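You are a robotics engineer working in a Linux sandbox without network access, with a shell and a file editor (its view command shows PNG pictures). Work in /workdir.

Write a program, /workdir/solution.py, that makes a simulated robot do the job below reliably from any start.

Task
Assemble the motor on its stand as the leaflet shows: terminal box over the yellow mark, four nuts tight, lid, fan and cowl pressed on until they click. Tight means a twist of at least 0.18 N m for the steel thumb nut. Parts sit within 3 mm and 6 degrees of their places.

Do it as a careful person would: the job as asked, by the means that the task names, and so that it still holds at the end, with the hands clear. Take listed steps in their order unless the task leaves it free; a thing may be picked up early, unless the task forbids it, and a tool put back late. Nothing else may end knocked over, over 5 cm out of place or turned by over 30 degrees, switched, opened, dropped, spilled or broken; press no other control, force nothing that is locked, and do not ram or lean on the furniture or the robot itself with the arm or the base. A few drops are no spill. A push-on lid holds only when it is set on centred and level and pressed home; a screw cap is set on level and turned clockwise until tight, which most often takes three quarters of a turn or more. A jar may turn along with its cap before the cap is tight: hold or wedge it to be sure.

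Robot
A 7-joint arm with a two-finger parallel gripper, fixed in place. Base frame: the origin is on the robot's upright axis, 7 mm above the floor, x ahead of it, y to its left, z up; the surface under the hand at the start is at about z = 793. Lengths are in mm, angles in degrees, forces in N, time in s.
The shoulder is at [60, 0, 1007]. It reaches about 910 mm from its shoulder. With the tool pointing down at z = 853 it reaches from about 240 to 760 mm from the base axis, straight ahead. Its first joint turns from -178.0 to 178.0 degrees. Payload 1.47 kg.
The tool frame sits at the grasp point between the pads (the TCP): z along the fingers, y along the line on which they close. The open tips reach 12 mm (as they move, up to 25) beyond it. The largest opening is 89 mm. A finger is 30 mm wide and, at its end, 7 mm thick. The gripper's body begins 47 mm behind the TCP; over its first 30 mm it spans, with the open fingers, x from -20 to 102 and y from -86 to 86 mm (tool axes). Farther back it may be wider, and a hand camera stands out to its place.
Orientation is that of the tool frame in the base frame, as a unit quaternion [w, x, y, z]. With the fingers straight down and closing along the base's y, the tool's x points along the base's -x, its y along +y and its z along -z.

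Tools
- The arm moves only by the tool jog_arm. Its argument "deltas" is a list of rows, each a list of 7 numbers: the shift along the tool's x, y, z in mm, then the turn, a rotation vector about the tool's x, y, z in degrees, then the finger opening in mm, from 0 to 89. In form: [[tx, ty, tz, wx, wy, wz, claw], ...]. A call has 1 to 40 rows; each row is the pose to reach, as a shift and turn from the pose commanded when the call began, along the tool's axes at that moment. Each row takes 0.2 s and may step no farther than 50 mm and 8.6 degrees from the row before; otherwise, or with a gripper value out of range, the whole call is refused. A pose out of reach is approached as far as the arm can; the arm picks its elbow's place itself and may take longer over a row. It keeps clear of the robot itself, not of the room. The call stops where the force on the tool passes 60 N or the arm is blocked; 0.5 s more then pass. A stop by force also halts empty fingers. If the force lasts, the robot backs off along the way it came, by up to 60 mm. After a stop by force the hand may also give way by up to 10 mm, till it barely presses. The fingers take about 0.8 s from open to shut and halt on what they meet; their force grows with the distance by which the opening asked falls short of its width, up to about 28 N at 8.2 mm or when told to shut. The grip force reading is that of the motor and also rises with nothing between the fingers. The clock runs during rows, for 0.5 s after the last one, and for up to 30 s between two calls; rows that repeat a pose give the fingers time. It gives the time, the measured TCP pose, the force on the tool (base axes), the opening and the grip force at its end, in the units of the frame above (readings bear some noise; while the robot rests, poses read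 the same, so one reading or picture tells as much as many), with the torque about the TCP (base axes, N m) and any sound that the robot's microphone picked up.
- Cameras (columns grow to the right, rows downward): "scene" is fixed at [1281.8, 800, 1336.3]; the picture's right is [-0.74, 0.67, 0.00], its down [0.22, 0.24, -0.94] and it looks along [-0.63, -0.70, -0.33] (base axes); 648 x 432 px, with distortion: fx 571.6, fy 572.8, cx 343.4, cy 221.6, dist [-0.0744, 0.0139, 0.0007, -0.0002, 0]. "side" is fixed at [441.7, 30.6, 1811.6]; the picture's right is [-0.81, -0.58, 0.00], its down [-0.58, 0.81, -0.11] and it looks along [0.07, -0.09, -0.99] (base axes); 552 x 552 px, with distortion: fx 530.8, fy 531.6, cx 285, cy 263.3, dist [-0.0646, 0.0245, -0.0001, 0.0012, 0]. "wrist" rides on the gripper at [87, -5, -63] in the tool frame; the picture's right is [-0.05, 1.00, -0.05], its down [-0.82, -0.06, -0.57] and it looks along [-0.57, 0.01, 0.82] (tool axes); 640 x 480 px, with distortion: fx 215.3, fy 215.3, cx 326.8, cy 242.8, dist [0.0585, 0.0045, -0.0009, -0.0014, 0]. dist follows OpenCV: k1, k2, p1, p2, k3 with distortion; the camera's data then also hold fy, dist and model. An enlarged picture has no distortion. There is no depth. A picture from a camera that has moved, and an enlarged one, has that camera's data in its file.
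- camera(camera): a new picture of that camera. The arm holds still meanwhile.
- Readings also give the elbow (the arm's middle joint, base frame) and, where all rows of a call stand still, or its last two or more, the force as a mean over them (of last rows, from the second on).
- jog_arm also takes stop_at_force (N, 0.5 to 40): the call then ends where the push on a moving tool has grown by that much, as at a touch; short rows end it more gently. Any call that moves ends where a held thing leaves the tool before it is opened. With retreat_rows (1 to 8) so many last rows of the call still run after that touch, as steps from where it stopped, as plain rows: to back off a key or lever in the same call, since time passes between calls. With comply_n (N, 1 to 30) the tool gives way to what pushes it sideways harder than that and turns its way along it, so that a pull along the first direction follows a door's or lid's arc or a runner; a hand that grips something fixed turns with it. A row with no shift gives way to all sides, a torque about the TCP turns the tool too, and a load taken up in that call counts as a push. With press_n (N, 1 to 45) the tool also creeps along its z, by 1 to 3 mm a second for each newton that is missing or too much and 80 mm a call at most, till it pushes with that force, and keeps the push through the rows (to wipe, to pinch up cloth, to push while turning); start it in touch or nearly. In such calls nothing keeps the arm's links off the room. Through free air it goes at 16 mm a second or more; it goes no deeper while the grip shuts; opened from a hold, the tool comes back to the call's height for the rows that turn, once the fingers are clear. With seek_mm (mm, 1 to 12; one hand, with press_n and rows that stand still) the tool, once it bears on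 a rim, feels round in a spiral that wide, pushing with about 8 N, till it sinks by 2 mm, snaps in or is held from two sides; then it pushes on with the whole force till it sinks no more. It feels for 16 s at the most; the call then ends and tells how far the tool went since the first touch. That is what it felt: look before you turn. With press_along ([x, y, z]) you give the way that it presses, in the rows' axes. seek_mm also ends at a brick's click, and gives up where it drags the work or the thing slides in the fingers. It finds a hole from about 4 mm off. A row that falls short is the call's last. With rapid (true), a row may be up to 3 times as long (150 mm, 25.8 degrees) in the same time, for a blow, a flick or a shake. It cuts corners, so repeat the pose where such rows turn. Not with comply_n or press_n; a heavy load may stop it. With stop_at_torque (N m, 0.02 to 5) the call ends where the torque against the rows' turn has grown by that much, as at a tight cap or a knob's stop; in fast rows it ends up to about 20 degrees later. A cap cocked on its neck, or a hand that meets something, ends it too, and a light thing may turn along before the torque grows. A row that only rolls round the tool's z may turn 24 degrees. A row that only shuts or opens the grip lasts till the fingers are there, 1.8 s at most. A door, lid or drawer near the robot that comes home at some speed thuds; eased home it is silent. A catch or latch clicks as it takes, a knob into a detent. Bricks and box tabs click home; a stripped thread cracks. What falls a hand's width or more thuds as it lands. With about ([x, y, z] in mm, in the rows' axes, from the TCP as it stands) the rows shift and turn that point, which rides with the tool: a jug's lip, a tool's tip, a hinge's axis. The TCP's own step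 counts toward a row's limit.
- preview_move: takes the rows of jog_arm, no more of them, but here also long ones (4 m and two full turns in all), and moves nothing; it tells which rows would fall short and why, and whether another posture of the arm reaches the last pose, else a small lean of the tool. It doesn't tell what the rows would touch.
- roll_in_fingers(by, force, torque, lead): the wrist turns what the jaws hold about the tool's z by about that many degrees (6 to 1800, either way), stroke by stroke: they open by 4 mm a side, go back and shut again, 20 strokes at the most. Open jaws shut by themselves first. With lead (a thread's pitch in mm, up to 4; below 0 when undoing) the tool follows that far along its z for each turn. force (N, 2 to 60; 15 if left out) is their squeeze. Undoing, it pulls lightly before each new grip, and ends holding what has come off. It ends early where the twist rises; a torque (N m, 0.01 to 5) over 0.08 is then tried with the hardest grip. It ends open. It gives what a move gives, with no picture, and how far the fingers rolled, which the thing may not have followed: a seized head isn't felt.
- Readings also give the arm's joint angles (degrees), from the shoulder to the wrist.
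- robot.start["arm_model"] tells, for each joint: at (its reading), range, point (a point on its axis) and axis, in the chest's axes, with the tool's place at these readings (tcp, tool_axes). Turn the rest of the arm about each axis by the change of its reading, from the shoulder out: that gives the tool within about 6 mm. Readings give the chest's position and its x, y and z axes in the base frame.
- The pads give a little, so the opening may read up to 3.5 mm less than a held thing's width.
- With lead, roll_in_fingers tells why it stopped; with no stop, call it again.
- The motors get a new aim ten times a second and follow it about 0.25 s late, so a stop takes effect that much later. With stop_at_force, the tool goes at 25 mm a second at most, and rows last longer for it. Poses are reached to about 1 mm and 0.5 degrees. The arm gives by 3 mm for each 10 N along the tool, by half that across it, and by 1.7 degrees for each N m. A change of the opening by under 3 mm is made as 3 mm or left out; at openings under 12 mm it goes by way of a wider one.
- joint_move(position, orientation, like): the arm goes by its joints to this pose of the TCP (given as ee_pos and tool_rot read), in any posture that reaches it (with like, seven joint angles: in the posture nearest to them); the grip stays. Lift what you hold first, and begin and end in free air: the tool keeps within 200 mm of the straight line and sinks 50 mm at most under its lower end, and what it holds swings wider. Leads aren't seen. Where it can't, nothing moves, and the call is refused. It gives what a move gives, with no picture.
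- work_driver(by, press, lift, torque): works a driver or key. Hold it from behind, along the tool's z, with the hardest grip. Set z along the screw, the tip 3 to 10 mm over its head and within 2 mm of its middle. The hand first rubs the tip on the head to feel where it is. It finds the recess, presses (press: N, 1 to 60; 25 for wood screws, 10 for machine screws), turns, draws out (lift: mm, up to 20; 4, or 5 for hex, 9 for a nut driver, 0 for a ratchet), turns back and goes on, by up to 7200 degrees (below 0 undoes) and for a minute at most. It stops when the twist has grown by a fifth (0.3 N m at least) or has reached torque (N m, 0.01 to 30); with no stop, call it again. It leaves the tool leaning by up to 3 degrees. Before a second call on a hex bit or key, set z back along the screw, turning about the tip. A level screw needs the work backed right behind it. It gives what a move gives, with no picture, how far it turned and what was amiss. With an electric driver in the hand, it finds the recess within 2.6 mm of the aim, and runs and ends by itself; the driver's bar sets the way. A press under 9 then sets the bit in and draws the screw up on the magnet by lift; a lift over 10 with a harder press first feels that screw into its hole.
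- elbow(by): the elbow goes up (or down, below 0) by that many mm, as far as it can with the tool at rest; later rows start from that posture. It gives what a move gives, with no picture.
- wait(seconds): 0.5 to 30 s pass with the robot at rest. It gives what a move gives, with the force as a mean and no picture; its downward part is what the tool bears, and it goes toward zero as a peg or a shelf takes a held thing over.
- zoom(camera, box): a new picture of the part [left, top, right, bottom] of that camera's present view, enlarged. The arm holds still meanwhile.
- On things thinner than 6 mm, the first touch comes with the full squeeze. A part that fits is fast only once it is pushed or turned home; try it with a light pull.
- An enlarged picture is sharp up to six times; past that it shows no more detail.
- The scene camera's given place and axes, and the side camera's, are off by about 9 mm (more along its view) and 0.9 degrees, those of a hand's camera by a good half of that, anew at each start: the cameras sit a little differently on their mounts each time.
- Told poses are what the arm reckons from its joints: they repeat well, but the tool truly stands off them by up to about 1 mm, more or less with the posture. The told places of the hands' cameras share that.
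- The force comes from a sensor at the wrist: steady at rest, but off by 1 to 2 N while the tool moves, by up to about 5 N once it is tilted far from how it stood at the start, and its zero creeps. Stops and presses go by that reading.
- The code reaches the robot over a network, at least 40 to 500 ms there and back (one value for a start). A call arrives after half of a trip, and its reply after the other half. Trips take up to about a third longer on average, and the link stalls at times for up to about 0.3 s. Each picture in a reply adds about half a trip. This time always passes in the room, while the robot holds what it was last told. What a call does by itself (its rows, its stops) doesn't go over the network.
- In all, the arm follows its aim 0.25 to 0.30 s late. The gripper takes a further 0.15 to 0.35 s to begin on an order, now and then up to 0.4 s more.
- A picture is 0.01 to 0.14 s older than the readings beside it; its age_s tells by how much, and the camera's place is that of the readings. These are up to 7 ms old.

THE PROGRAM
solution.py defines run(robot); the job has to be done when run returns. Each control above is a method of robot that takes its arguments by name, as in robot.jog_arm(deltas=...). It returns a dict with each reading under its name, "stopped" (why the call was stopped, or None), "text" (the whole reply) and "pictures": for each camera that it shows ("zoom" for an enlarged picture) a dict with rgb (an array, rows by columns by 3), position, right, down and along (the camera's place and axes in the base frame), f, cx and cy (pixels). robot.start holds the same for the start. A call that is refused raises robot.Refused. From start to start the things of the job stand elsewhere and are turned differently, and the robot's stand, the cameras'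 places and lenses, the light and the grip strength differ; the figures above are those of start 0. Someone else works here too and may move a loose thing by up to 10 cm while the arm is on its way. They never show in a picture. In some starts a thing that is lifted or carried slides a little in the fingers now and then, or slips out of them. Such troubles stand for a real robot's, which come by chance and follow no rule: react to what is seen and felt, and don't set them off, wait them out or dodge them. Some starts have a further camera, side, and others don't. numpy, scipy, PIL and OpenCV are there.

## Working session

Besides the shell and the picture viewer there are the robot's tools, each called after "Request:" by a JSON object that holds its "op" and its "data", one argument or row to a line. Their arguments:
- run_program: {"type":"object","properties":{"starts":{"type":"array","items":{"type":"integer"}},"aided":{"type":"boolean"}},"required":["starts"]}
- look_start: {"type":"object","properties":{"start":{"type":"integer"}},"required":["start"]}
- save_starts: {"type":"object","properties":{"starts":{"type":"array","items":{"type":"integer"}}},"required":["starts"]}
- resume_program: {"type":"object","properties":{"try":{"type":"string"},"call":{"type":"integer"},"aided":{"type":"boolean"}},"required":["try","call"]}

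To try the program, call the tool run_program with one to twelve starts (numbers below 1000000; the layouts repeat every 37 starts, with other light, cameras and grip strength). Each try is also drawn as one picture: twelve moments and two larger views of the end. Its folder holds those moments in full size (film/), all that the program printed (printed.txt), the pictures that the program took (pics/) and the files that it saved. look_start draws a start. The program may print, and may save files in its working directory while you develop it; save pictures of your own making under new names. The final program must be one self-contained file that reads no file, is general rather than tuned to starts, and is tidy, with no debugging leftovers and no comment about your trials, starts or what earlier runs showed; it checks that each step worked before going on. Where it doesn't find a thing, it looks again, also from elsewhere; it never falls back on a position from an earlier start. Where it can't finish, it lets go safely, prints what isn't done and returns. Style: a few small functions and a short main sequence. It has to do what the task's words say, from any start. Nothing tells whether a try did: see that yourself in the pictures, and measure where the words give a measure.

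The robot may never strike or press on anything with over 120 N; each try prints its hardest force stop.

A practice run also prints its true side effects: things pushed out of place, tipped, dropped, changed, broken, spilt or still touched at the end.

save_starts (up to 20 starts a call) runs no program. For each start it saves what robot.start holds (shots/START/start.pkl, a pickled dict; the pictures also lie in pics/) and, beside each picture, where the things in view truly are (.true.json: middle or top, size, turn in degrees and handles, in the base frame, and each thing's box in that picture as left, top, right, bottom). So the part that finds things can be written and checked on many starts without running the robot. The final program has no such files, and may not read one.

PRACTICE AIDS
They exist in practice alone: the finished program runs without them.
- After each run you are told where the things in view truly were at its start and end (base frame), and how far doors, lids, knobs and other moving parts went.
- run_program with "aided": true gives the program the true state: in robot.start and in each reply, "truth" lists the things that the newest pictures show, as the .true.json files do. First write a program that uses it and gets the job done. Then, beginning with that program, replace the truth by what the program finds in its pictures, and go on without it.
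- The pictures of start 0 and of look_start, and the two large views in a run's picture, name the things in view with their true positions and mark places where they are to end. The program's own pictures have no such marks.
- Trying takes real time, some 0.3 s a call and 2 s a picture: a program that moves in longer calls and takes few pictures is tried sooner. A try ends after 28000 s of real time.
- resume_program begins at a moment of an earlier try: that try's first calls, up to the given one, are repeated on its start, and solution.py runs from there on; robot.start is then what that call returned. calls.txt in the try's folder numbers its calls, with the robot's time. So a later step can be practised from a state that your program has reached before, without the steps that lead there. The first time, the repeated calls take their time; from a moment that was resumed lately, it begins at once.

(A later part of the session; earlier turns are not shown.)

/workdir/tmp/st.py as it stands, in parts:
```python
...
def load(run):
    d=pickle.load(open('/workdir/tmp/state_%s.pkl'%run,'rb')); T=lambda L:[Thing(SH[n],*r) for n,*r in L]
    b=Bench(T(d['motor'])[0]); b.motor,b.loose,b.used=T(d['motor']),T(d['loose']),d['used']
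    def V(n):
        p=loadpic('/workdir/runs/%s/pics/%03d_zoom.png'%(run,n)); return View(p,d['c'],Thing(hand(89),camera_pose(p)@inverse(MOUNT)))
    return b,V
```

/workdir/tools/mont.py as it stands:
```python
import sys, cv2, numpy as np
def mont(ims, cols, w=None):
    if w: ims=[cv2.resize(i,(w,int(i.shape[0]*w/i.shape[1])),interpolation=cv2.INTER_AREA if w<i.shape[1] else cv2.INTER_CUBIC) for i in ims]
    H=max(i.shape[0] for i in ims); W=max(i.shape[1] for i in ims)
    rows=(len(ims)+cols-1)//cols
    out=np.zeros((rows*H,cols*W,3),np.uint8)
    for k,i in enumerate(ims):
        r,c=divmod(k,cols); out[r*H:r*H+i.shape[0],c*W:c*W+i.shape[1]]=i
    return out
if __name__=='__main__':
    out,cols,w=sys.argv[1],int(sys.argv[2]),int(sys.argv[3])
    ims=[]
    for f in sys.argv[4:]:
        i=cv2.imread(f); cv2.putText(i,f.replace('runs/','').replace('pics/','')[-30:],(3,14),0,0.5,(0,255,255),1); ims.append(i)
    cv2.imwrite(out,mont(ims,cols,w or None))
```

Request:
{"op": "run_program", "data": {
  "starts": [171,172,173,174,175,176,177,178,179,180,181,182]
}}

```text
start 171: the program ran to its end; ended at 1694 s after 703 calls; force stops 0; side effects: none; picture: runs/061_start171/film.png
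truly, at the start (base frame, mm): ball bearing middle [255.0, 345.0, 813.0], turned -127.0 degrees; ball bearing middle [133.0, 483.0, 813.0], turned -83.0 degrees; stator middle [307.0, 564.0, 848.0], turned 11.0 degrees; rotor middle [493.0, 436.0, 827.0], turned 178.0 degrees; end shield middle [511.0, 142.0, 818.0], turned -69.0 degrees; terminal board middle [291.0, 290.0, 819.0], turned -5.0 degrees; steel thumb nut middle [445.0, 532.0, 816.0], turned 19.0 degrees; steel thumb nut middle [358.0, 436.0, 816.0], turned -42.0 degrees; steel thumb nut middle [198.0, 376.0, 816.0], turned -146.0 degrees; steel thumb nut middle [278.0, 203.0, 816.0], turned 8.0 degrees; terminal box lid middle [405.0, 88.0, 821.0], turned -144.0 degrees; cooling fan middle [382.0, 209.0, 820.0], turned -34.0 degrees; fan cowl middle [639.0, 269.0, 828.0], turned -48.0 degrees; motor stand middle [406.0, 346.0, 880.0], turned -43.0 degrees
truly, at the end (base frame, mm): ball bearing middle [406.0, 347.0, 929.0], turned 150.0 degrees; ball bearing middle [406.0, 346.0, 864.0], turned -116.0 degrees; stator middle [394.0, 334.0, 896.0], turned -42.0 degrees; rotor middle [406.0, 346.0, 899.0], turned -148.0 degrees; end shield middle [406.0, 347.0, 939.0], turned -43.0 degrees; terminal board middle [370.0, 307.0, 913.0], turned -41.0 degrees; steel thumb nut middle [407.0, 294.0, 950.0], turned 115.0 degrees; steel thumb nut middle [404.0, 398.0, 950.0], turned 10.0 degrees; steel thumb nut middle [354.0, 345.0, 950.0], turned -26.0 degrees; steel thumb nut middle [458.0, 348.0, 950.0], turned 140.0 degrees; terminal box lid middle [370.0, 307.0, 915.0], turned -42.0 degrees; cooling fan middle [406.0, 346.0, 964.0], turned -13.0 degrees; fan cowl middle [406.0, 347.0, 962.0], turned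 -32.0 degrees; motor stand middle [406.0, 346.0, 880.0], turned -43.0 degrees; leaflet middle [622.0, 590.0, 941.0], turned -48.0 degrees

start 172: the program ran to its end; ended at 2220 s after 881 calls; force stops 0; side effects: none; picture: runs/061_start172/film.png
truly, at the start (base frame, mm): ball bearing middle [329.0, 299.0, 796.0], turned -14.0 degrees; ball bearing middle [274.0, 603.0, 796.0], turned -26.0 degrees; stator middle [440.0, 607.0, 831.0], turned -136.0 degrees; rotor middle [411.0, 506.0, 810.0], turned 59.0 degrees; end shield middle [430.0, 212.0, 801.0], turned -50.0 degrees; terminal board middle [313.0, 348.0, 802.0], turned -149.0 degrees; steel thumb nut middle [355.0, 332.0, 799.0], turned 99.0 degrees; steel thumb nut middle [329.0, 426.0, 799.0], turned -99.0 degrees; steel thumb nut middle [265.0, 99.0, 799.0], turned 57.0 degrees; steel thumb nut middle [319.0, 676.0, 799.0], turned -101.0 degrees; terminal box lid middle [293.0, 550.0, 804.0], turned 169.0 degrees; cooling fan middle [307.0, 207.0, 803.0], turned -28.0 degrees; fan cowl middle [556.0, 165.0, 811.0], turned 32.0 degrees; motor stand middle [521.0, 357.0, 863.0], turned -146.0 degrees; leaflet middle [761.0, 368.0, 924.0], turned -91.0 degrees
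truly, at the end (base frame, mm): ball bearing middle [520.0, 357.0, 912.0], turned 17.0 degrees; ball bearing middle [521.0, 357.0, 847.0], turned -70.0 degrees; stator middle [511.0, 371.0, 879.0], turned -146.0 degrees; rotor middle [520.0, 357.0, 882.0], turned -133.0 degrees; end shield middle [520.0, 357.0, 922.0], turned 35.0 degrees; terminal board middle [490.0, 402.0, 896.0], turned -146.0 degrees; steel thumb nut middle [530.0, 408.0, 933.0], turned -99.0 degrees; steel thumb nut middle [572.0, 348.0, 933.0], turned 14.0 degrees; steel thumb nut middle [469.0, 367.0, 933.0], turned -152.0 degrees; steel thumb nut middle [511.0, 306.0, 933.0], turned -35.0 degrees; terminal box lid middle [490.0, 401.0, 898.0], turned -145.0 degrees; cooling fan middle [520.0, 357.0, 947.0], turned -40.0 degrees; fan cowl middle [520.0, 357.0, 945.0], turned 37.0 degrees; motor stand middle [521.0, 357.0, 863.0], turned -146.0 degrees; leaflet middle [761.0, 368.0, 924.0], turned -91.0 degrees

start 173: the program ran to its end; ended at 2139 s after 895 calls; force stops 0; side effects: none; picture: runs/061_start173/film.png
truly, at the start (base frame, mm): ball bearing middle [2.0, 605.0, 803.0], turned -61.0 degrees; ball bearing middle [158.0, 482.0, 803.0], turned 32.0 degrees; stator middle [219.0, 601.0, 838.0], turned 94.0 degrees; rotor middle [380.0, 556.0, 817.0], turned 73.0 degrees; end shield middle [453.0, 289.0, 808.0], turned 163.0 degrees; terminal board middle [332.0, 167.0, 809.0], turned -115.0 degrees; steel thumb nut middle [365.0, 207.0, 806.0], turned -73.0 degrees; steel thumb nut middle [339.0, 254.0, 806.0], turned 76.0 degrees; steel thumb nut middle [161.0, 425.0, 806.0], turned -69.0 degrees; steel thumb nut middle [101.0, 631.0, 806.0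], turned 121.0 degrees; terminal box lid middle [77.0, 401.0, 811.0], turned -118.0 degrees; cooling fan middle [539.0, 358.0, 810.0], turned 102.0 degrees; fan cowl middle [187.0, 314.0, 818.0], turned -152.0 degrees; motor stand middle [331.0, 428.0, 870.0], turned -14.0 degrees
truly, at the end (base frame, mm): ball bearing middle [332.0, 428.0, 919.0], turned -91.0 degrees; ball bearing middle [332.0, 428.0, 854.0], turned 0.0 degrees; stator middle [328.0, 412.0, 886.0], turned -14.0 degrees; rotor middle [332.0, 428.0, 889.0], turned -150.0 degrees; end shield middle [331.0, 428.0, 929.0], turned 167.0 degrees; terminal board middle [319.0, 377.0, 903.0], turned -14.0 degrees; steel thumb nut middle [358.0, 383.0, 940.0], turned -30.0 degrees; steel thumb nut middle [304.0, 472.0, 940.0], turned -122.0 degrees; steel thumb nut middle [376.0, 455.0, 940.0], turned 10.0 degrees; steel thumb nut middle [287.0, 401.0, 940.0], turned -108.0 degrees; terminal box lid middle [319.0, 377.0, 906.0], turned -14.0 degrees; cooling fan middle [332.0, 428.0, 954.0], turned 120.0 degrees; fan cowl middle [331.0, 428.0, 952.0], turned -147.0 degrees; motor stand middle [331.0, 428.0, 870.0], turned -14.0 degrees; leaflet middle [515.0, 679.0, 931.0], turned -40.0 degrees
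Setback: a part slipped out of the fingers.
Setback: no thumb nut is to be seen.

start 174: the program ran to its end; ended at 1752 s after 760 calls; force stops 0; side effects: none; picture: runs/061_start174/film.png
truly, at the start (base frame, mm): ball bearing middle [108.0, 545.0, 799.0], turned 82.0 degrees; ball bearing middle [165.0, 368.0, 799.0], turned -6.0 degrees; stator middle [-16.0, 533.0, 835.0], turned 1.0 degrees; rotor middle [98.0, 474.0, 813.0], turned 45.0 degrees; end shield middle [327.0, 313.0, 804.0], turned -41.0 degrees; terminal board middle [86.0, 379.0, 806.0], turned 108.0 degrees; steel thumb nut middle [129.0, 587.0, 803.0], turned -64.0 degrees; steel thumb nut middle [145.0, 407.0, 803.0], turned 131.0 degrees; steel thumb nut middle [54.0, 649.0, 803.0], turned 25.0 degrees; steel thumb nut middle [350.0, 232.0, 803.0], turned 104.0 degrees; terminal box lid middle [425.0, 355.0, 808.0], turned -157.0 degrees; cooling fan middle [252.0, 227.0, 807.0], turned -16.0 degrees; fan cowl middle [513.0, 429.0, 815.0], turned -167.0 degrees
truly, at the end (base frame, mm): ball bearing middle [295.0, 491.0, 850.0], turned 81.0 degrees; ball bearing middle [296.0, 491.0, 915.0], turned -30.0 degrees; stator middle [278.0, 491.0, 883.0], turned -92.0 degrees; rotor middle [295.0, 491.0, 886.0], turned -175.0 degrees; end shield middle [295.0, 491.0, 925.0], turned -3.0 degrees; terminal board middle [243.0, 493.0, 900.0], turned 88.0 degrees; steel thumb nut middle [257.0, 455.0, 937.0], turned 72.0 degrees; steel thumb nut middle [330.0, 452.0, 937.0], turned 69.0 degrees; steel thumb nut middle [333.0, 526.0, 937.0], turned 113.0 degrees; steel thumb nut middle [260.0, 529.0, 937.0], turned -56.0 degrees; terminal box lid middle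 [242.0, 493.0, 902.0], turned -93.0 degrees; cooling fan middle [295.0, 491.0, 951.0], turned -2.0 degrees; fan cowl middle [295.0, 491.0, 949.0], turned -117.0 degrees; motor stand middle [295.0, 490.0, 867.0], turned -92.0 degrees; leaflet middle [546.0, 666.0, 928.0], turned -50.0 degrees
Setback: a part slipped out of the fingers.

start 175: the program ran to its end; ended at 1607 s after 719 calls; force stops 0; side effects: none; picture: runs/061_start175/film.png
truly, at the start (base frame, mm): ball bearing middle [274.0, 531.0, 808.0], turned 85.0 degrees; ball bearing middle [360.0, 229.0, 808.0], turned 10.0 degrees; stator middle [257.0, 431.0, 843.0], turned 8.0 degrees; rotor middle [547.0, 328.0, 827.0], turned -168.0 degrees; end shield middle [577.0, 233.0, 813.0], turned -26.0 degrees; terminal board middle [348.0, 518.0, 814.0], turned -111.0 degrees; steel thumb nut middle [140.0, 438.0, 811.0], turned -30.0 degrees; steel thumb nut middle [473.0, 252.0, 811.0], turned 69.0 degrees; steel thumb nut middle [463.0, 149.0, 811.0], turned 94.0 degrees; steel thumb nut middle [504.0, 144.0, 811.0], turned -132.0 degrees; terminal box lid middle [331.0, 183.0, 816.0], turned 152.0 degrees; cooling fan middle [502.0, 87.0, 815.0], turned -101.0 degrees; fan cowl middle [658.0, 317.0, 823.0], turned -29.0 degrees
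truly, at the end (base frame, mm): ball bearing middle [409.0, 406.0, 859.0], turned 71.0 degrees; ball bearing middle [409.0, 405.0, 924.0], turned -17.0 degrees; stator middle [398.0, 393.0, 891.0], turned -39.0 degrees; rotor middle [409.0, 405.0, 894.0], turned -59.0 degrees; end shield middle [409.0, 406.0, 934.0], turned -40.0 degrees; terminal board middle [376.0, 365.0, 908.0], turned 141.0 degrees; steel thumb nut middle [414.0, 354.0, 945.0], turned 59.0 degrees; steel thumb nut middle [461.0, 411.0, 945.0], turned 175.0 degrees; steel thumb nut middle [405.0, 458.0, 945.0], turned -88.0 degrees; steel thumb nut middle [358.0, 401.0, 945.0], turned 73.0 degrees; terminal box lid middle [376.0, 365.0, 910.0], turned -39.0 degrees; cooling fan middle [409.0, 405.0, 959.0], turned -84.0 degrees; fan cowl middle [409.0, 406.0, 957.0], turned -3.0 degrees; motor stand middle [409.0, 406.0, 875.0], turned -40.0 degrees; leaflet middle [632.0, 593.0, 936.0], turned -38.0 degrees
Setback: the rotor is not on its seat.

start 176: the program ran to its end; ended at 2027 s after 896 calls; force stops 0; side effects: none; picture: runs/061_start176/film.png
truly, at the start (base frame, mm): ball bearing middle [414.0, 532.0, 811.0], turned 169.0 degrees; ball bearing middle [322.0, 542.0, 811.0], turned 177.0 degrees; stator middle [562.0, 557.0, 847.0], turned -32.0 degrees; rotor middle [660.0, 295.0, 825.0], turned -86.0 degrees; end shield middle [542.0, 172.0, 816.0], turned -173.0 degrees; terminal board middle [558.0, 445.0, 818.0], turned -147.0 degrees; steel thumb nut middle [322.0, 451.0, 815.0], turned -157.0 degrees; steel thumb nut middle [549.0, 75.0, 815.0], turned -127.0 degrees; steel thumb nut middle [327.0, 332.0, 815.0], turned 107.0 degrees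; steel thumb nut middle [410.0, 250.0, 815.0], turned -29.0 degrees; terminal box lid middle [414.0, 102.0, 820.0], turned -39.0 degrees; cooling fan middle [349.0, 129.0, 819.0], turned -132.0 degrees; fan cowl middle [650.0, 151.0, 827.0], turned -142.0 degrees; motor stand middle [512.0, 331.0, 879.0], turned -76.0 degrees
truly, at the end (base frame, mm): ball bearing middle [512.0, 331.0, 927.0], turned 173.0 degrees; ball bearing middle [512.0, 331.0, 862.0], turned 117.0 degrees; stator middle [496.0, 326.0, 895.0], turned -76.0 degrees; rotor middle [512.0, 331.0, 898.0], turned 62.0 degrees; end shield middle [512.0, 331.0, 937.0], turned -165.0 degrees; terminal board middle [461.0, 318.0, 912.0], turned -76.0 degrees; steel thumb nut middle [486.0, 286.0, 949.0], turned -64.0 degrees; steel thumb nut middle [468.0, 357.0, 949.0], turned 60.0 degrees; steel thumb nut middle [557.0, 304.0, 949.0], turned -148.0 degrees; steel thumb nut middle [539.0, 376.0, 949.0], turned 55.0 degrees; terminal box lid middle [460.0, 318.0, 914.0], turned -76.0 degrees; cooling fan middle [512.0, 331.0, 963.0], turned -104.0 degrees; fan cowl middle [512.0, 331.0, 961.0], turned -105.0 degrees; motor stand middle [512.0, 331.0, 879.0], turned -76.0 degrees; leaflet middle [794.0, 405.0, 940.0], turned -73.0 degrees
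Setback: a part slipped out of the fingers.
Setback: the thumb nut does not go onto its seat.

start 177: the program ran to its end; ended at 1866 s after 777 calls; force stops 0; side effects: none; picture: runs/061_start177/film.png
truly, at the start (base frame, mm): ball bearing middle [447.0, 301.0, 806.0], turned 20.0 degrees; ball bearing middle [432.0, 607.0, 806.0], turned -21.0 degrees; stator middle [567.0, 546.0, 841.0], turned 5.0 degrees; rotor middle [625.0, 191.0, 851.0], turned -134.0 degrees; end shield middle [509.0, 82.0, 811.0], turned 162.0 degrees; terminal board middle [678.0, 402.0, 812.0], turned -15.0 degrees; steel thumb nut middle [473.0, 435.0, 809.0], turned -15.0 degrees; steel thumb nut middle [782.0, 396.0, 809.0], turned -162.0 degrees; steel thumb nut middle [640.0, 434.0, 809.0], turned -2.0 degrees; steel thumb nut middle [518.0, 404.0, 809.0], turned 1.0 degrees; terminal box lid middle [734.0, 177.0, 814.0], turned -142.0 degrees; cooling fan middle [395.0, 146.0, 813.0], turned -130.0 degrees; fan cowl middle [686.0, 66.0, 821.0], turned -119.0 degrees; motor stand middle [620.0, 266.0, 873.0], turned -66.0 degrees
truly, at the end (base frame, mm): ball bearing middle [620.0, 267.0, 857.0], turned 9.0 degrees; ball bearing middle [620.0, 266.0, 922.0], turned -95.0 degrees; stator middle [605.0, 260.0, 889.0], turned -67.0 degrees; rotor middle [620.0, 267.0, 892.0], turned 177.0 degrees; end shield middle [620.0, 266.0, 932.0], turned -156.0 degrees; terminal board middle [572.0, 246.0, 906.0], turned -67.0 degrees; steel thumb nut middle [639.0, 315.0, 943.0], turned 105.0 degrees; steel thumb nut middle [669.0, 248.0, 943.0], turned 33.0 degrees; steel thumb nut middle [601.0, 218.0, 943.0], turned 137.0 degrees; steel thumb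 nut middle [571.0, 285.0, 943.0], turned 150.0 degrees; terminal box lid middle [572.0, 246.0, 908.0], turned -67.0 degrees; cooling fan middle [620.0, 267.0, 957.0], turned -129.0 degrees; fan cowl middle [620.0, 266.0, 955.0], turned -91.0 degrees; motor stand middle [620.0, 266.0, 873.0], turned -66.0 degrees; leaflet middle [893.0, 230.0, 934.0], turned -99.0 degrees

start 178: the program ran to its end; ended at 1626 s after 750 calls; force stops 0; side effects: none; picture: runs/061_start178/film.png
truly, at the start (base frame, mm): ball bearing middle [516.0, 411.0, 807.0], turned 2.0 degrees; ball bearing middle [281.0, 238.0, 807.0], turned -82.0 degrees; stator middle [426.0, 326.0, 842.0], turned 176.0 degrees; rotor middle [706.0, 62.0, 821.0], turned 177.0 degrees; end shield middle [481.0, 17.0, 812.0], turned -110.0 degrees; terminal board middle [321.0, 173.0, 813.0], turned -103.0 degrees; steel thumb nut middle [356.0, 496.0, 810.0], turned -85.0 degrees; steel thumb nut middle [282.0, 305.0, 810.0], turned 108.0 degrees; steel thumb nut middle [618.0, 221.0, 810.0], turned 178.0 degrees; steel thumb nut middle [333.0, 373.0, 810.0], turned 172.0 degrees; terminal box lid middle [322.0, 80.0, 815.0], turned 103.0 degrees; cooling fan middle [326.0, 4.0, 814.0], turned 100.0 degrees; fan cowl middle [694.0, -52.0, 822.0], turned 7.0 degrees
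truly, at the end (base frame, mm): ball bearing middle [463.0, 184.0, 858.0], turned -20.0 degrees; ball bearing middle [463.0, 183.0, 923.0], turned 176.0 degrees; stator middle [448.0, 177.0, 890.0], turned -66.0 degrees; rotor middle [464.0, 184.0, 893.0], turned -55.0 degrees; end shield middle [463.0, 183.0, 933.0], turned -66.0 degrees; terminal board middle [416.0, 162.0, 907.0], turned 114.0 degrees; steel thumb nut middle [512.0, 165.0, 944.0], turned -14.0 degrees; steel thumb nut middle [445.0, 135.0, 944.0], turned -139.0 degrees; steel thumb nut middle [415.0, 203.0, 944.0], turned -20.0 degrees; steel thumb nut middle [482.0, 232.0, 944.0], turned -85.0 degrees; terminal box lid middle [415.0, 162.0, 909.0], turned -66.0 degrees; cooling fan middle [464.0, 184.0, 958.0], turned 129.0 degrees; fan cowl middle [463.0, 183.0, 956.0], turned 34.0 degrees; motor stand middle [463.0, 184.0, 874.0], turned -66.0 degrees; leaflet middle [812.0, 231.0, 935.0], turned -87.0 degrees

start 179: the program ran to its end; ended at 1831 s after 773 calls; force stops 0; side effects: none; picture: runs/061_start179/film.png
truly, at the start (base frame, mm): ball bearing middle [212.0, 352.0, 797.0], turned -72.0 degrees; ball bearing middle [401.0, 591.0, 797.0], turned -13.0 degrees; stator middle [362.0, 511.0, 832.0], turned -35.0 degrees; rotor middle [617.0, 349.0, 865.0], turned -88.0 degrees; end shield middle [530.0, 239.0, 802.0], turned 60.0 degrees; terminal board middle [480.0, 176.0, 803.0], turned 154.0 degrees; steel thumb nut middle [246.0, 541.0, 800.0], turned -4.0 degrees; steel thumb nut middle [127.0, 408.0, 800.0], turned -161.0 degrees; steel thumb nut middle [263.0, 426.0, 800.0], turned -91.0 degrees; steel thumb nut middle [332.0, 228.0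, 800.0], turned -154.0 degrees; terminal box lid middle [601.0, 427.0, 805.0], turned -170.0 degrees; cooling fan middle [501.0, 109.0, 804.0], turned -171.0 degrees; fan cowl middle [685.0, 284.0, 812.0], turned -45.0 degrees; motor stand middle [468.0, 422.0, 864.0], turned -22.0 degrees
truly, at the end (base frame, mm): ball bearing middle [468.0, 422.0, 848.0], turned -7.0 degrees; stator middle [463.0, 406.0, 880.0], turned -21.0 degrees; rotor middle [469.0, 422.0, 883.0], turned -171.0 degrees; end shield middle [469.0, 422.0, 923.0], turned 68.0 degrees; terminal board middle [450.0, 372.0, 897.0], turned 159.0 degrees; steel thumb nut middle [516.0, 442.0, 934.0], turned 84.0 degrees; steel thumb nut middle [421.0, 401.0, 934.0], turned -30.0 degrees; steel thumb nut middle [489.0, 374.0, 934.0], turned 22.0 degrees; steel thumb nut middle [448.0, 470.0, 934.0], turned -15.0 degrees; terminal box lid middle [449.0, 372.0, 899.0], turned -21.0 degrees; cooling fan middle [469.0, 422.0, 948.0], turned -126.0 degrees; fan cowl middle [469.0, 422.0, 946.0], turned 4.0 degrees; motor stand middle [468.0, 422.0, 864.0], turned -22.0 degrees; leaflet middle [684.0, 567.0, 925.0], turned -46.0 degrees
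Setback: the rotor holder was not to be seen.
Setback: the end shield has slipped.

start 180: the program ran to its end; ended at 2659 s after 1216 calls; force stops 0; side effects: none; picture: runs/061_start180/film.png
truly, at the start (base frame, mm): ball bearing middle [358.0, 522.0, 800.0], turned -43.0 degrees; ball bearing middle [594.0, 403.0, 800.0], turned 9.0 degrees; stator middle [190.0, 523.0, 836.0], turned -162.0 degrees; rotor middle [573.0, 433.0, 814.0], turned 115.0 degrees; end shield middle [585.0, 211.0, 805.0], turned 16.0 degrees; terminal board middle [425.0, 121.0, 806.0], turned 147.0 degrees; steel thumb nut middle [529.0, 95.0, 804.0], turned -9.0 degrees; steel thumb nut middle [471.0, 553.0, 804.0], turned -157.0 degrees; steel thumb nut middle [308.0, 272.0, 804.0], turned 164.0 degrees; steel thumb nut middle [494.0, 164.0, 804.0], turned -51.0 degrees; terminal box lid middle [298.0, 416.0, 809.0], turned -85.0 degrees; cooling fan middle [266.0, 329.0, 808.0], turned -88.0 degrees; fan cowl middle [675.0, 300.0, 815.0], turned -142.0 degrees; motor stand middle [431.0, 351.0, 868.0], turned -14.0 degrees
truly, at the end (base frame, mm): ball bearing middle [431.0, 351.0, 851.0], turned -28.0 degrees; ball bearing middle [431.0, 351.0, 916.0], turned -13.0 degrees; stator middle [427.0, 335.0, 884.0], turned -14.0 degrees; rotor middle [431.0, 351.0, 887.0], turned 42.0 degrees; end shield middle [431.0, 351.0, 926.0], turned 76.0 degrees; terminal board middle [418.0, 300.0, 900.0], turned 165.0 degrees; steel thumb nut middle [457.0, 306.0, 938.0], turned -74.0 degrees; steel thumb nut middle [475.0, 378.0, 938.0], turned -75.0 degrees; steel thumb nut middle [386.0, 324.0, 938.0], turned -77.0 degrees; steel thumb nut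 middle [404.0, 395.0, 938.0], turned 141.0 degrees; terminal box lid middle [418.0, 300.0, 903.0], turned -14.0 degrees; cooling fan middle [431.0, 351.0, 951.0], turned -104.0 degrees; fan cowl middle [431.0, 351.0, 950.0], turned -73.0 degrees; motor stand middle [431.0, 351.0, 868.0], turned -14.0 degrees; leaflet middle [691.0, 540.0, 928.0], turned -51.0 degrees
Setback: the stator has been moved.
Setback: the stator has slipped.
Setback: a part slipped out of the fingers.
Setback: a part slipped out of the fingers.

start 181: the program ran to its end; ended at 1915 s after 805 calls; force stops 0; side effects: none; picture: runs/061_start181/film.png
truly, at the start (base frame, mm): ball bearing middle [390.0, 330.0, 814.0], turned 39.0 degrees; ball bearing middle [435.0, 517.0, 814.0], turned 161.0 degrees; stator middle [515.0, 411.0, 849.0], turned -39.0 degrees; rotor middle [444.0, 304.0, 828.0], turned 27.0 degrees; end shield middle [517.0, 70.0, 819.0], turned -38.0 degrees; terminal board middle [726.0, 372.0, 820.0], turned 39.0 degrees; steel thumb nut middle [424.0, 393.0, 817.0], turned 29.0 degrees; steel thumb nut middle [365.0, 47.0, 817.0], turned 12.0 degrees; steel thumb nut middle [699.0, 217.0, 817.0], turned 71.0 degrees; steel thumb nut middle [609.0, 534.0, 817.0], turned 73.0 degrees; terminal box lid middle [424.0, 86.0, 822.0], turned -115.0 degrees; cooling fan middle [652.0, -18.0, 821.0], turned 77.0 degrees; fan cowl middle [433.0, 188.0, 829.0], turned 83.0 degrees; motor stand middle [592.0, 232.0, 881.0], turned -101.0 degrees
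truly, at the end (base frame, mm): ball bearing middle [593.0, 232.0, 930.0], turned 1.0 degrees; ball bearing middle [592.0, 232.0, 865.0], turned 94.0 degrees; stator middle [576.0, 235.0, 897.0], turned -101.0 degrees; rotor middle [592.0, 232.0, 900.0], turned -115.0 degrees; end shield middle [593.0, 232.0, 940.0], turned -101.0 degrees; terminal board middle [541.0, 242.0, 914.0], turned 79.0 degrees; steel thumb nut middle [549.0, 202.0, 951.0], turned 132.0 degrees; steel thumb nut middle [563.0, 275.0, 951.0], turned -171.0 degrees; steel thumb nut middle [621.0, 189.0, 951.0], turned -164.0 degrees; steel thumb nut middle [635.0, 261.0, 951.0], turned 153.0 degrees; terminal box lid middle [541.0, 242.0, 916.0], turned -101.0 degrees; cooling fan middle [592.0, 232.0, 965.0], turned 126.0 degrees; fan cowl middle [593.0, 232.0, 963.0], turned 5.0 degrees; motor stand middle [592.0, 232.0, 881.0], turned -101.0 degrees; leaflet middle [872.0, 134.0, 942.0], turned -101.0 degrees

start 182: the program ran to its end; ended at 1534 s after 700 calls; force stops 0; side effects: none; picture: runs/061_start182/film.png
truly, at the start (base frame, mm): ball bearing middle [323.0, 342.0, 813.0], turned -68.0 degrees; ball bearing middle [517.0, 326.0, 813.0], turned -147.0 degrees; stator middle [617.0, 453.0, 848.0], turned 65.0 degrees; rotor middle [731.0, 273.0, 827.0], turned 159.0 degrees; end shield middle [570.0, 40.0, 818.0], turned -48.0 degrees; terminal board middle [490.0, 482.0, 819.0], turned -110.0 degrees; steel thumb nut middle [399.0, 167.0, 816.0], turned -102.0 degrees; steel thumb nut middle [396.0, -119.0, 816.0], turned 171.0 degrees; steel thumb nut middle [424.0, 107.0, 816.0], turned 54.0 degrees; steel thumb nut middle [404.0, 319.0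, 816.0], turned -4.0 degrees; terminal box lid middle [355.0, 302.0, 821.0], turned 18.0 degrees; cooling fan middle [458.0, -64.0, 820.0], turned -105.0 degrees; fan cowl middle [660.0, -10.0, 828.0], turned 0.0 degrees; motor stand middle [538.0, 207.0, 880.0], turned -66.0 degrees
truly, at the end (base frame, mm): ball bearing middle [538.0, 207.0, 929.0], turned -104.0 degrees; ball bearing middle [538.0, 207.0, 864.0], turned 174.0 degrees; stator middle [523.0, 200.0, 896.0], turned -67.0 degrees; rotor middle [538.0, 208.0, 899.0], turned 177.0 degrees; end shield middle [538.0, 208.0, 939.0], turned -66.0 degrees; terminal board middle [490.0, 187.0, 913.0], turned -66.0 degrees; steel thumb nut middle [556.0, 255.0, 950.0], turned -6.0 degrees; steel thumb nut middle [586.0, 188.0, 950.0], turned -37.0 degrees; steel thumb nut middle [489.0, 225.0, 950.0], turned -138.0 degrees; steel thumb nut middle [519.0, 158.0, 950.0], turned 107.0 degrees; terminal box lid middle [490.0, 186.0, 916.0], turned -67.0 degrees; cooling fan middle [538.0, 208.0, 964.0], turned -66.0 degrees; fan cowl middle [538.0, 208.0, 962.0], turned 20.0 degrees; motor stand middle [538.0, 207.0, 880.0], turned -66.0 degrees; leaflet middle [884.0, 248.0, 941.0], turned -73.0 degrees
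```

```bash
cd /workdir && python3 - <<'EOF'
import cv2,glob,json,os,numpy as np
T=[]
for r in sorted(glob.glob('runs/061_*')):
    im=cv2.imread(r+'/film.png')[600:,:640]; im=cv2.resize(im,(480,300),interpolation=cv2.INTER_AREA); cv2.putText(im,r[-3:],(20,25),0,.8,(0,255,255),2); T.append(im)
cv2.imwrite('tmp/ends.png',np.vstack([np.hstack(T[i:i+4]) for i in (0,4,8)]))
P=sorted(glob.glob('runs/061_start179/pics/*_zoom.png'),key=lambda p:int(os.path.basename(p).split('_')[0])); out=[]
for p in P:
    d=json.load(open(p[:-4]+'.json')); v=np.array([468,422,905])-d['position']; z=v@d['along']
    u,w=v@d['right']/z*d['f']+d['cx'],v@d['down']/z*d['f']+d['cy']
    if 220<u<420 and 140<w<340 and 230<int(os.path.basename(p).split('_')[0])<420: out.append(p)
open('tmp/l.txt','w').write(' '.join(out[:18])); print(len(out))
EOF
python3 tools/mont.py tmp/m.png 6 300 $(cat tmp/l.txt); md5sum solution.py runs/061_start182/solution.py; grep -nE "open\(|pickle|DBG|truth|start [0-9]|import " solution.py
```

```text
9
552ab568a47cb9cbf7c61695e0324f3f  solution.py
552ab568a47cb9cbf7c61695e0324f3f  runs/061_start182/solution.py
6:from contextlib import suppress
7:from dataclasses import dataclass, replace
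8:from functools import lru_cache, partial
9:from itertools import product
11:import cv2
12:import numpy as np
13:from scipy.optimize import least_squares
14:from scipy.spatial.transform import Rotation
```

View /workdir/tmp/m.png

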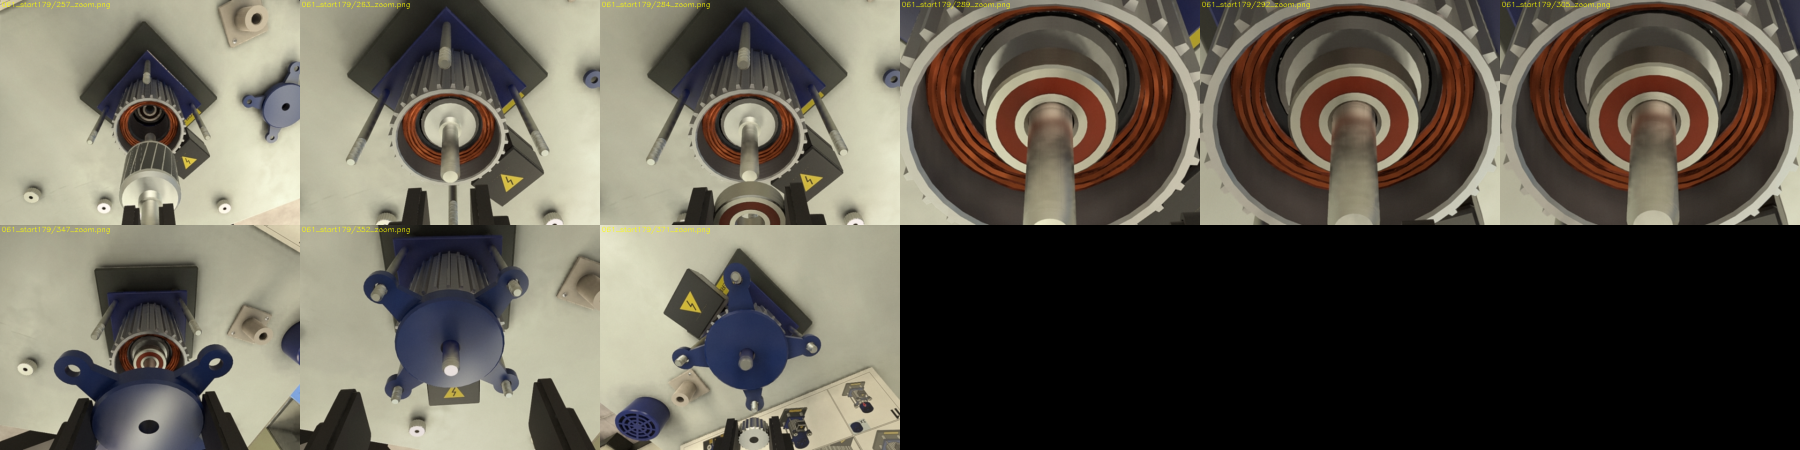

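View /workdir/tmp/ends.png

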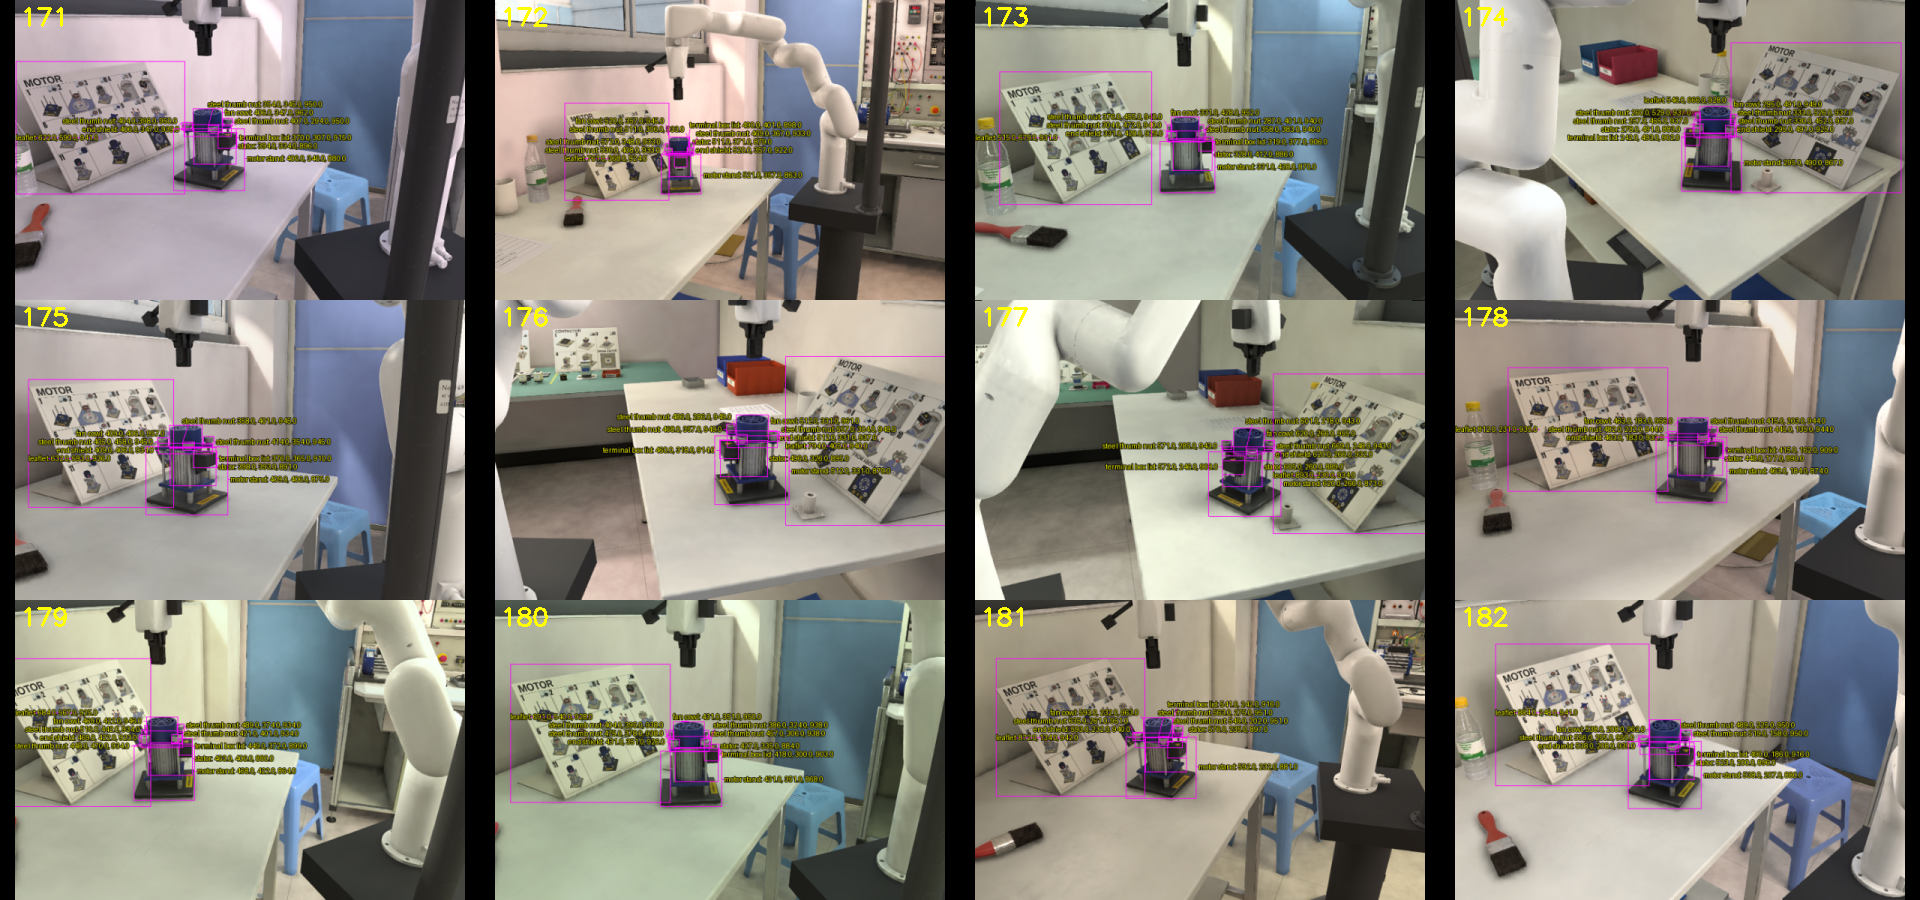

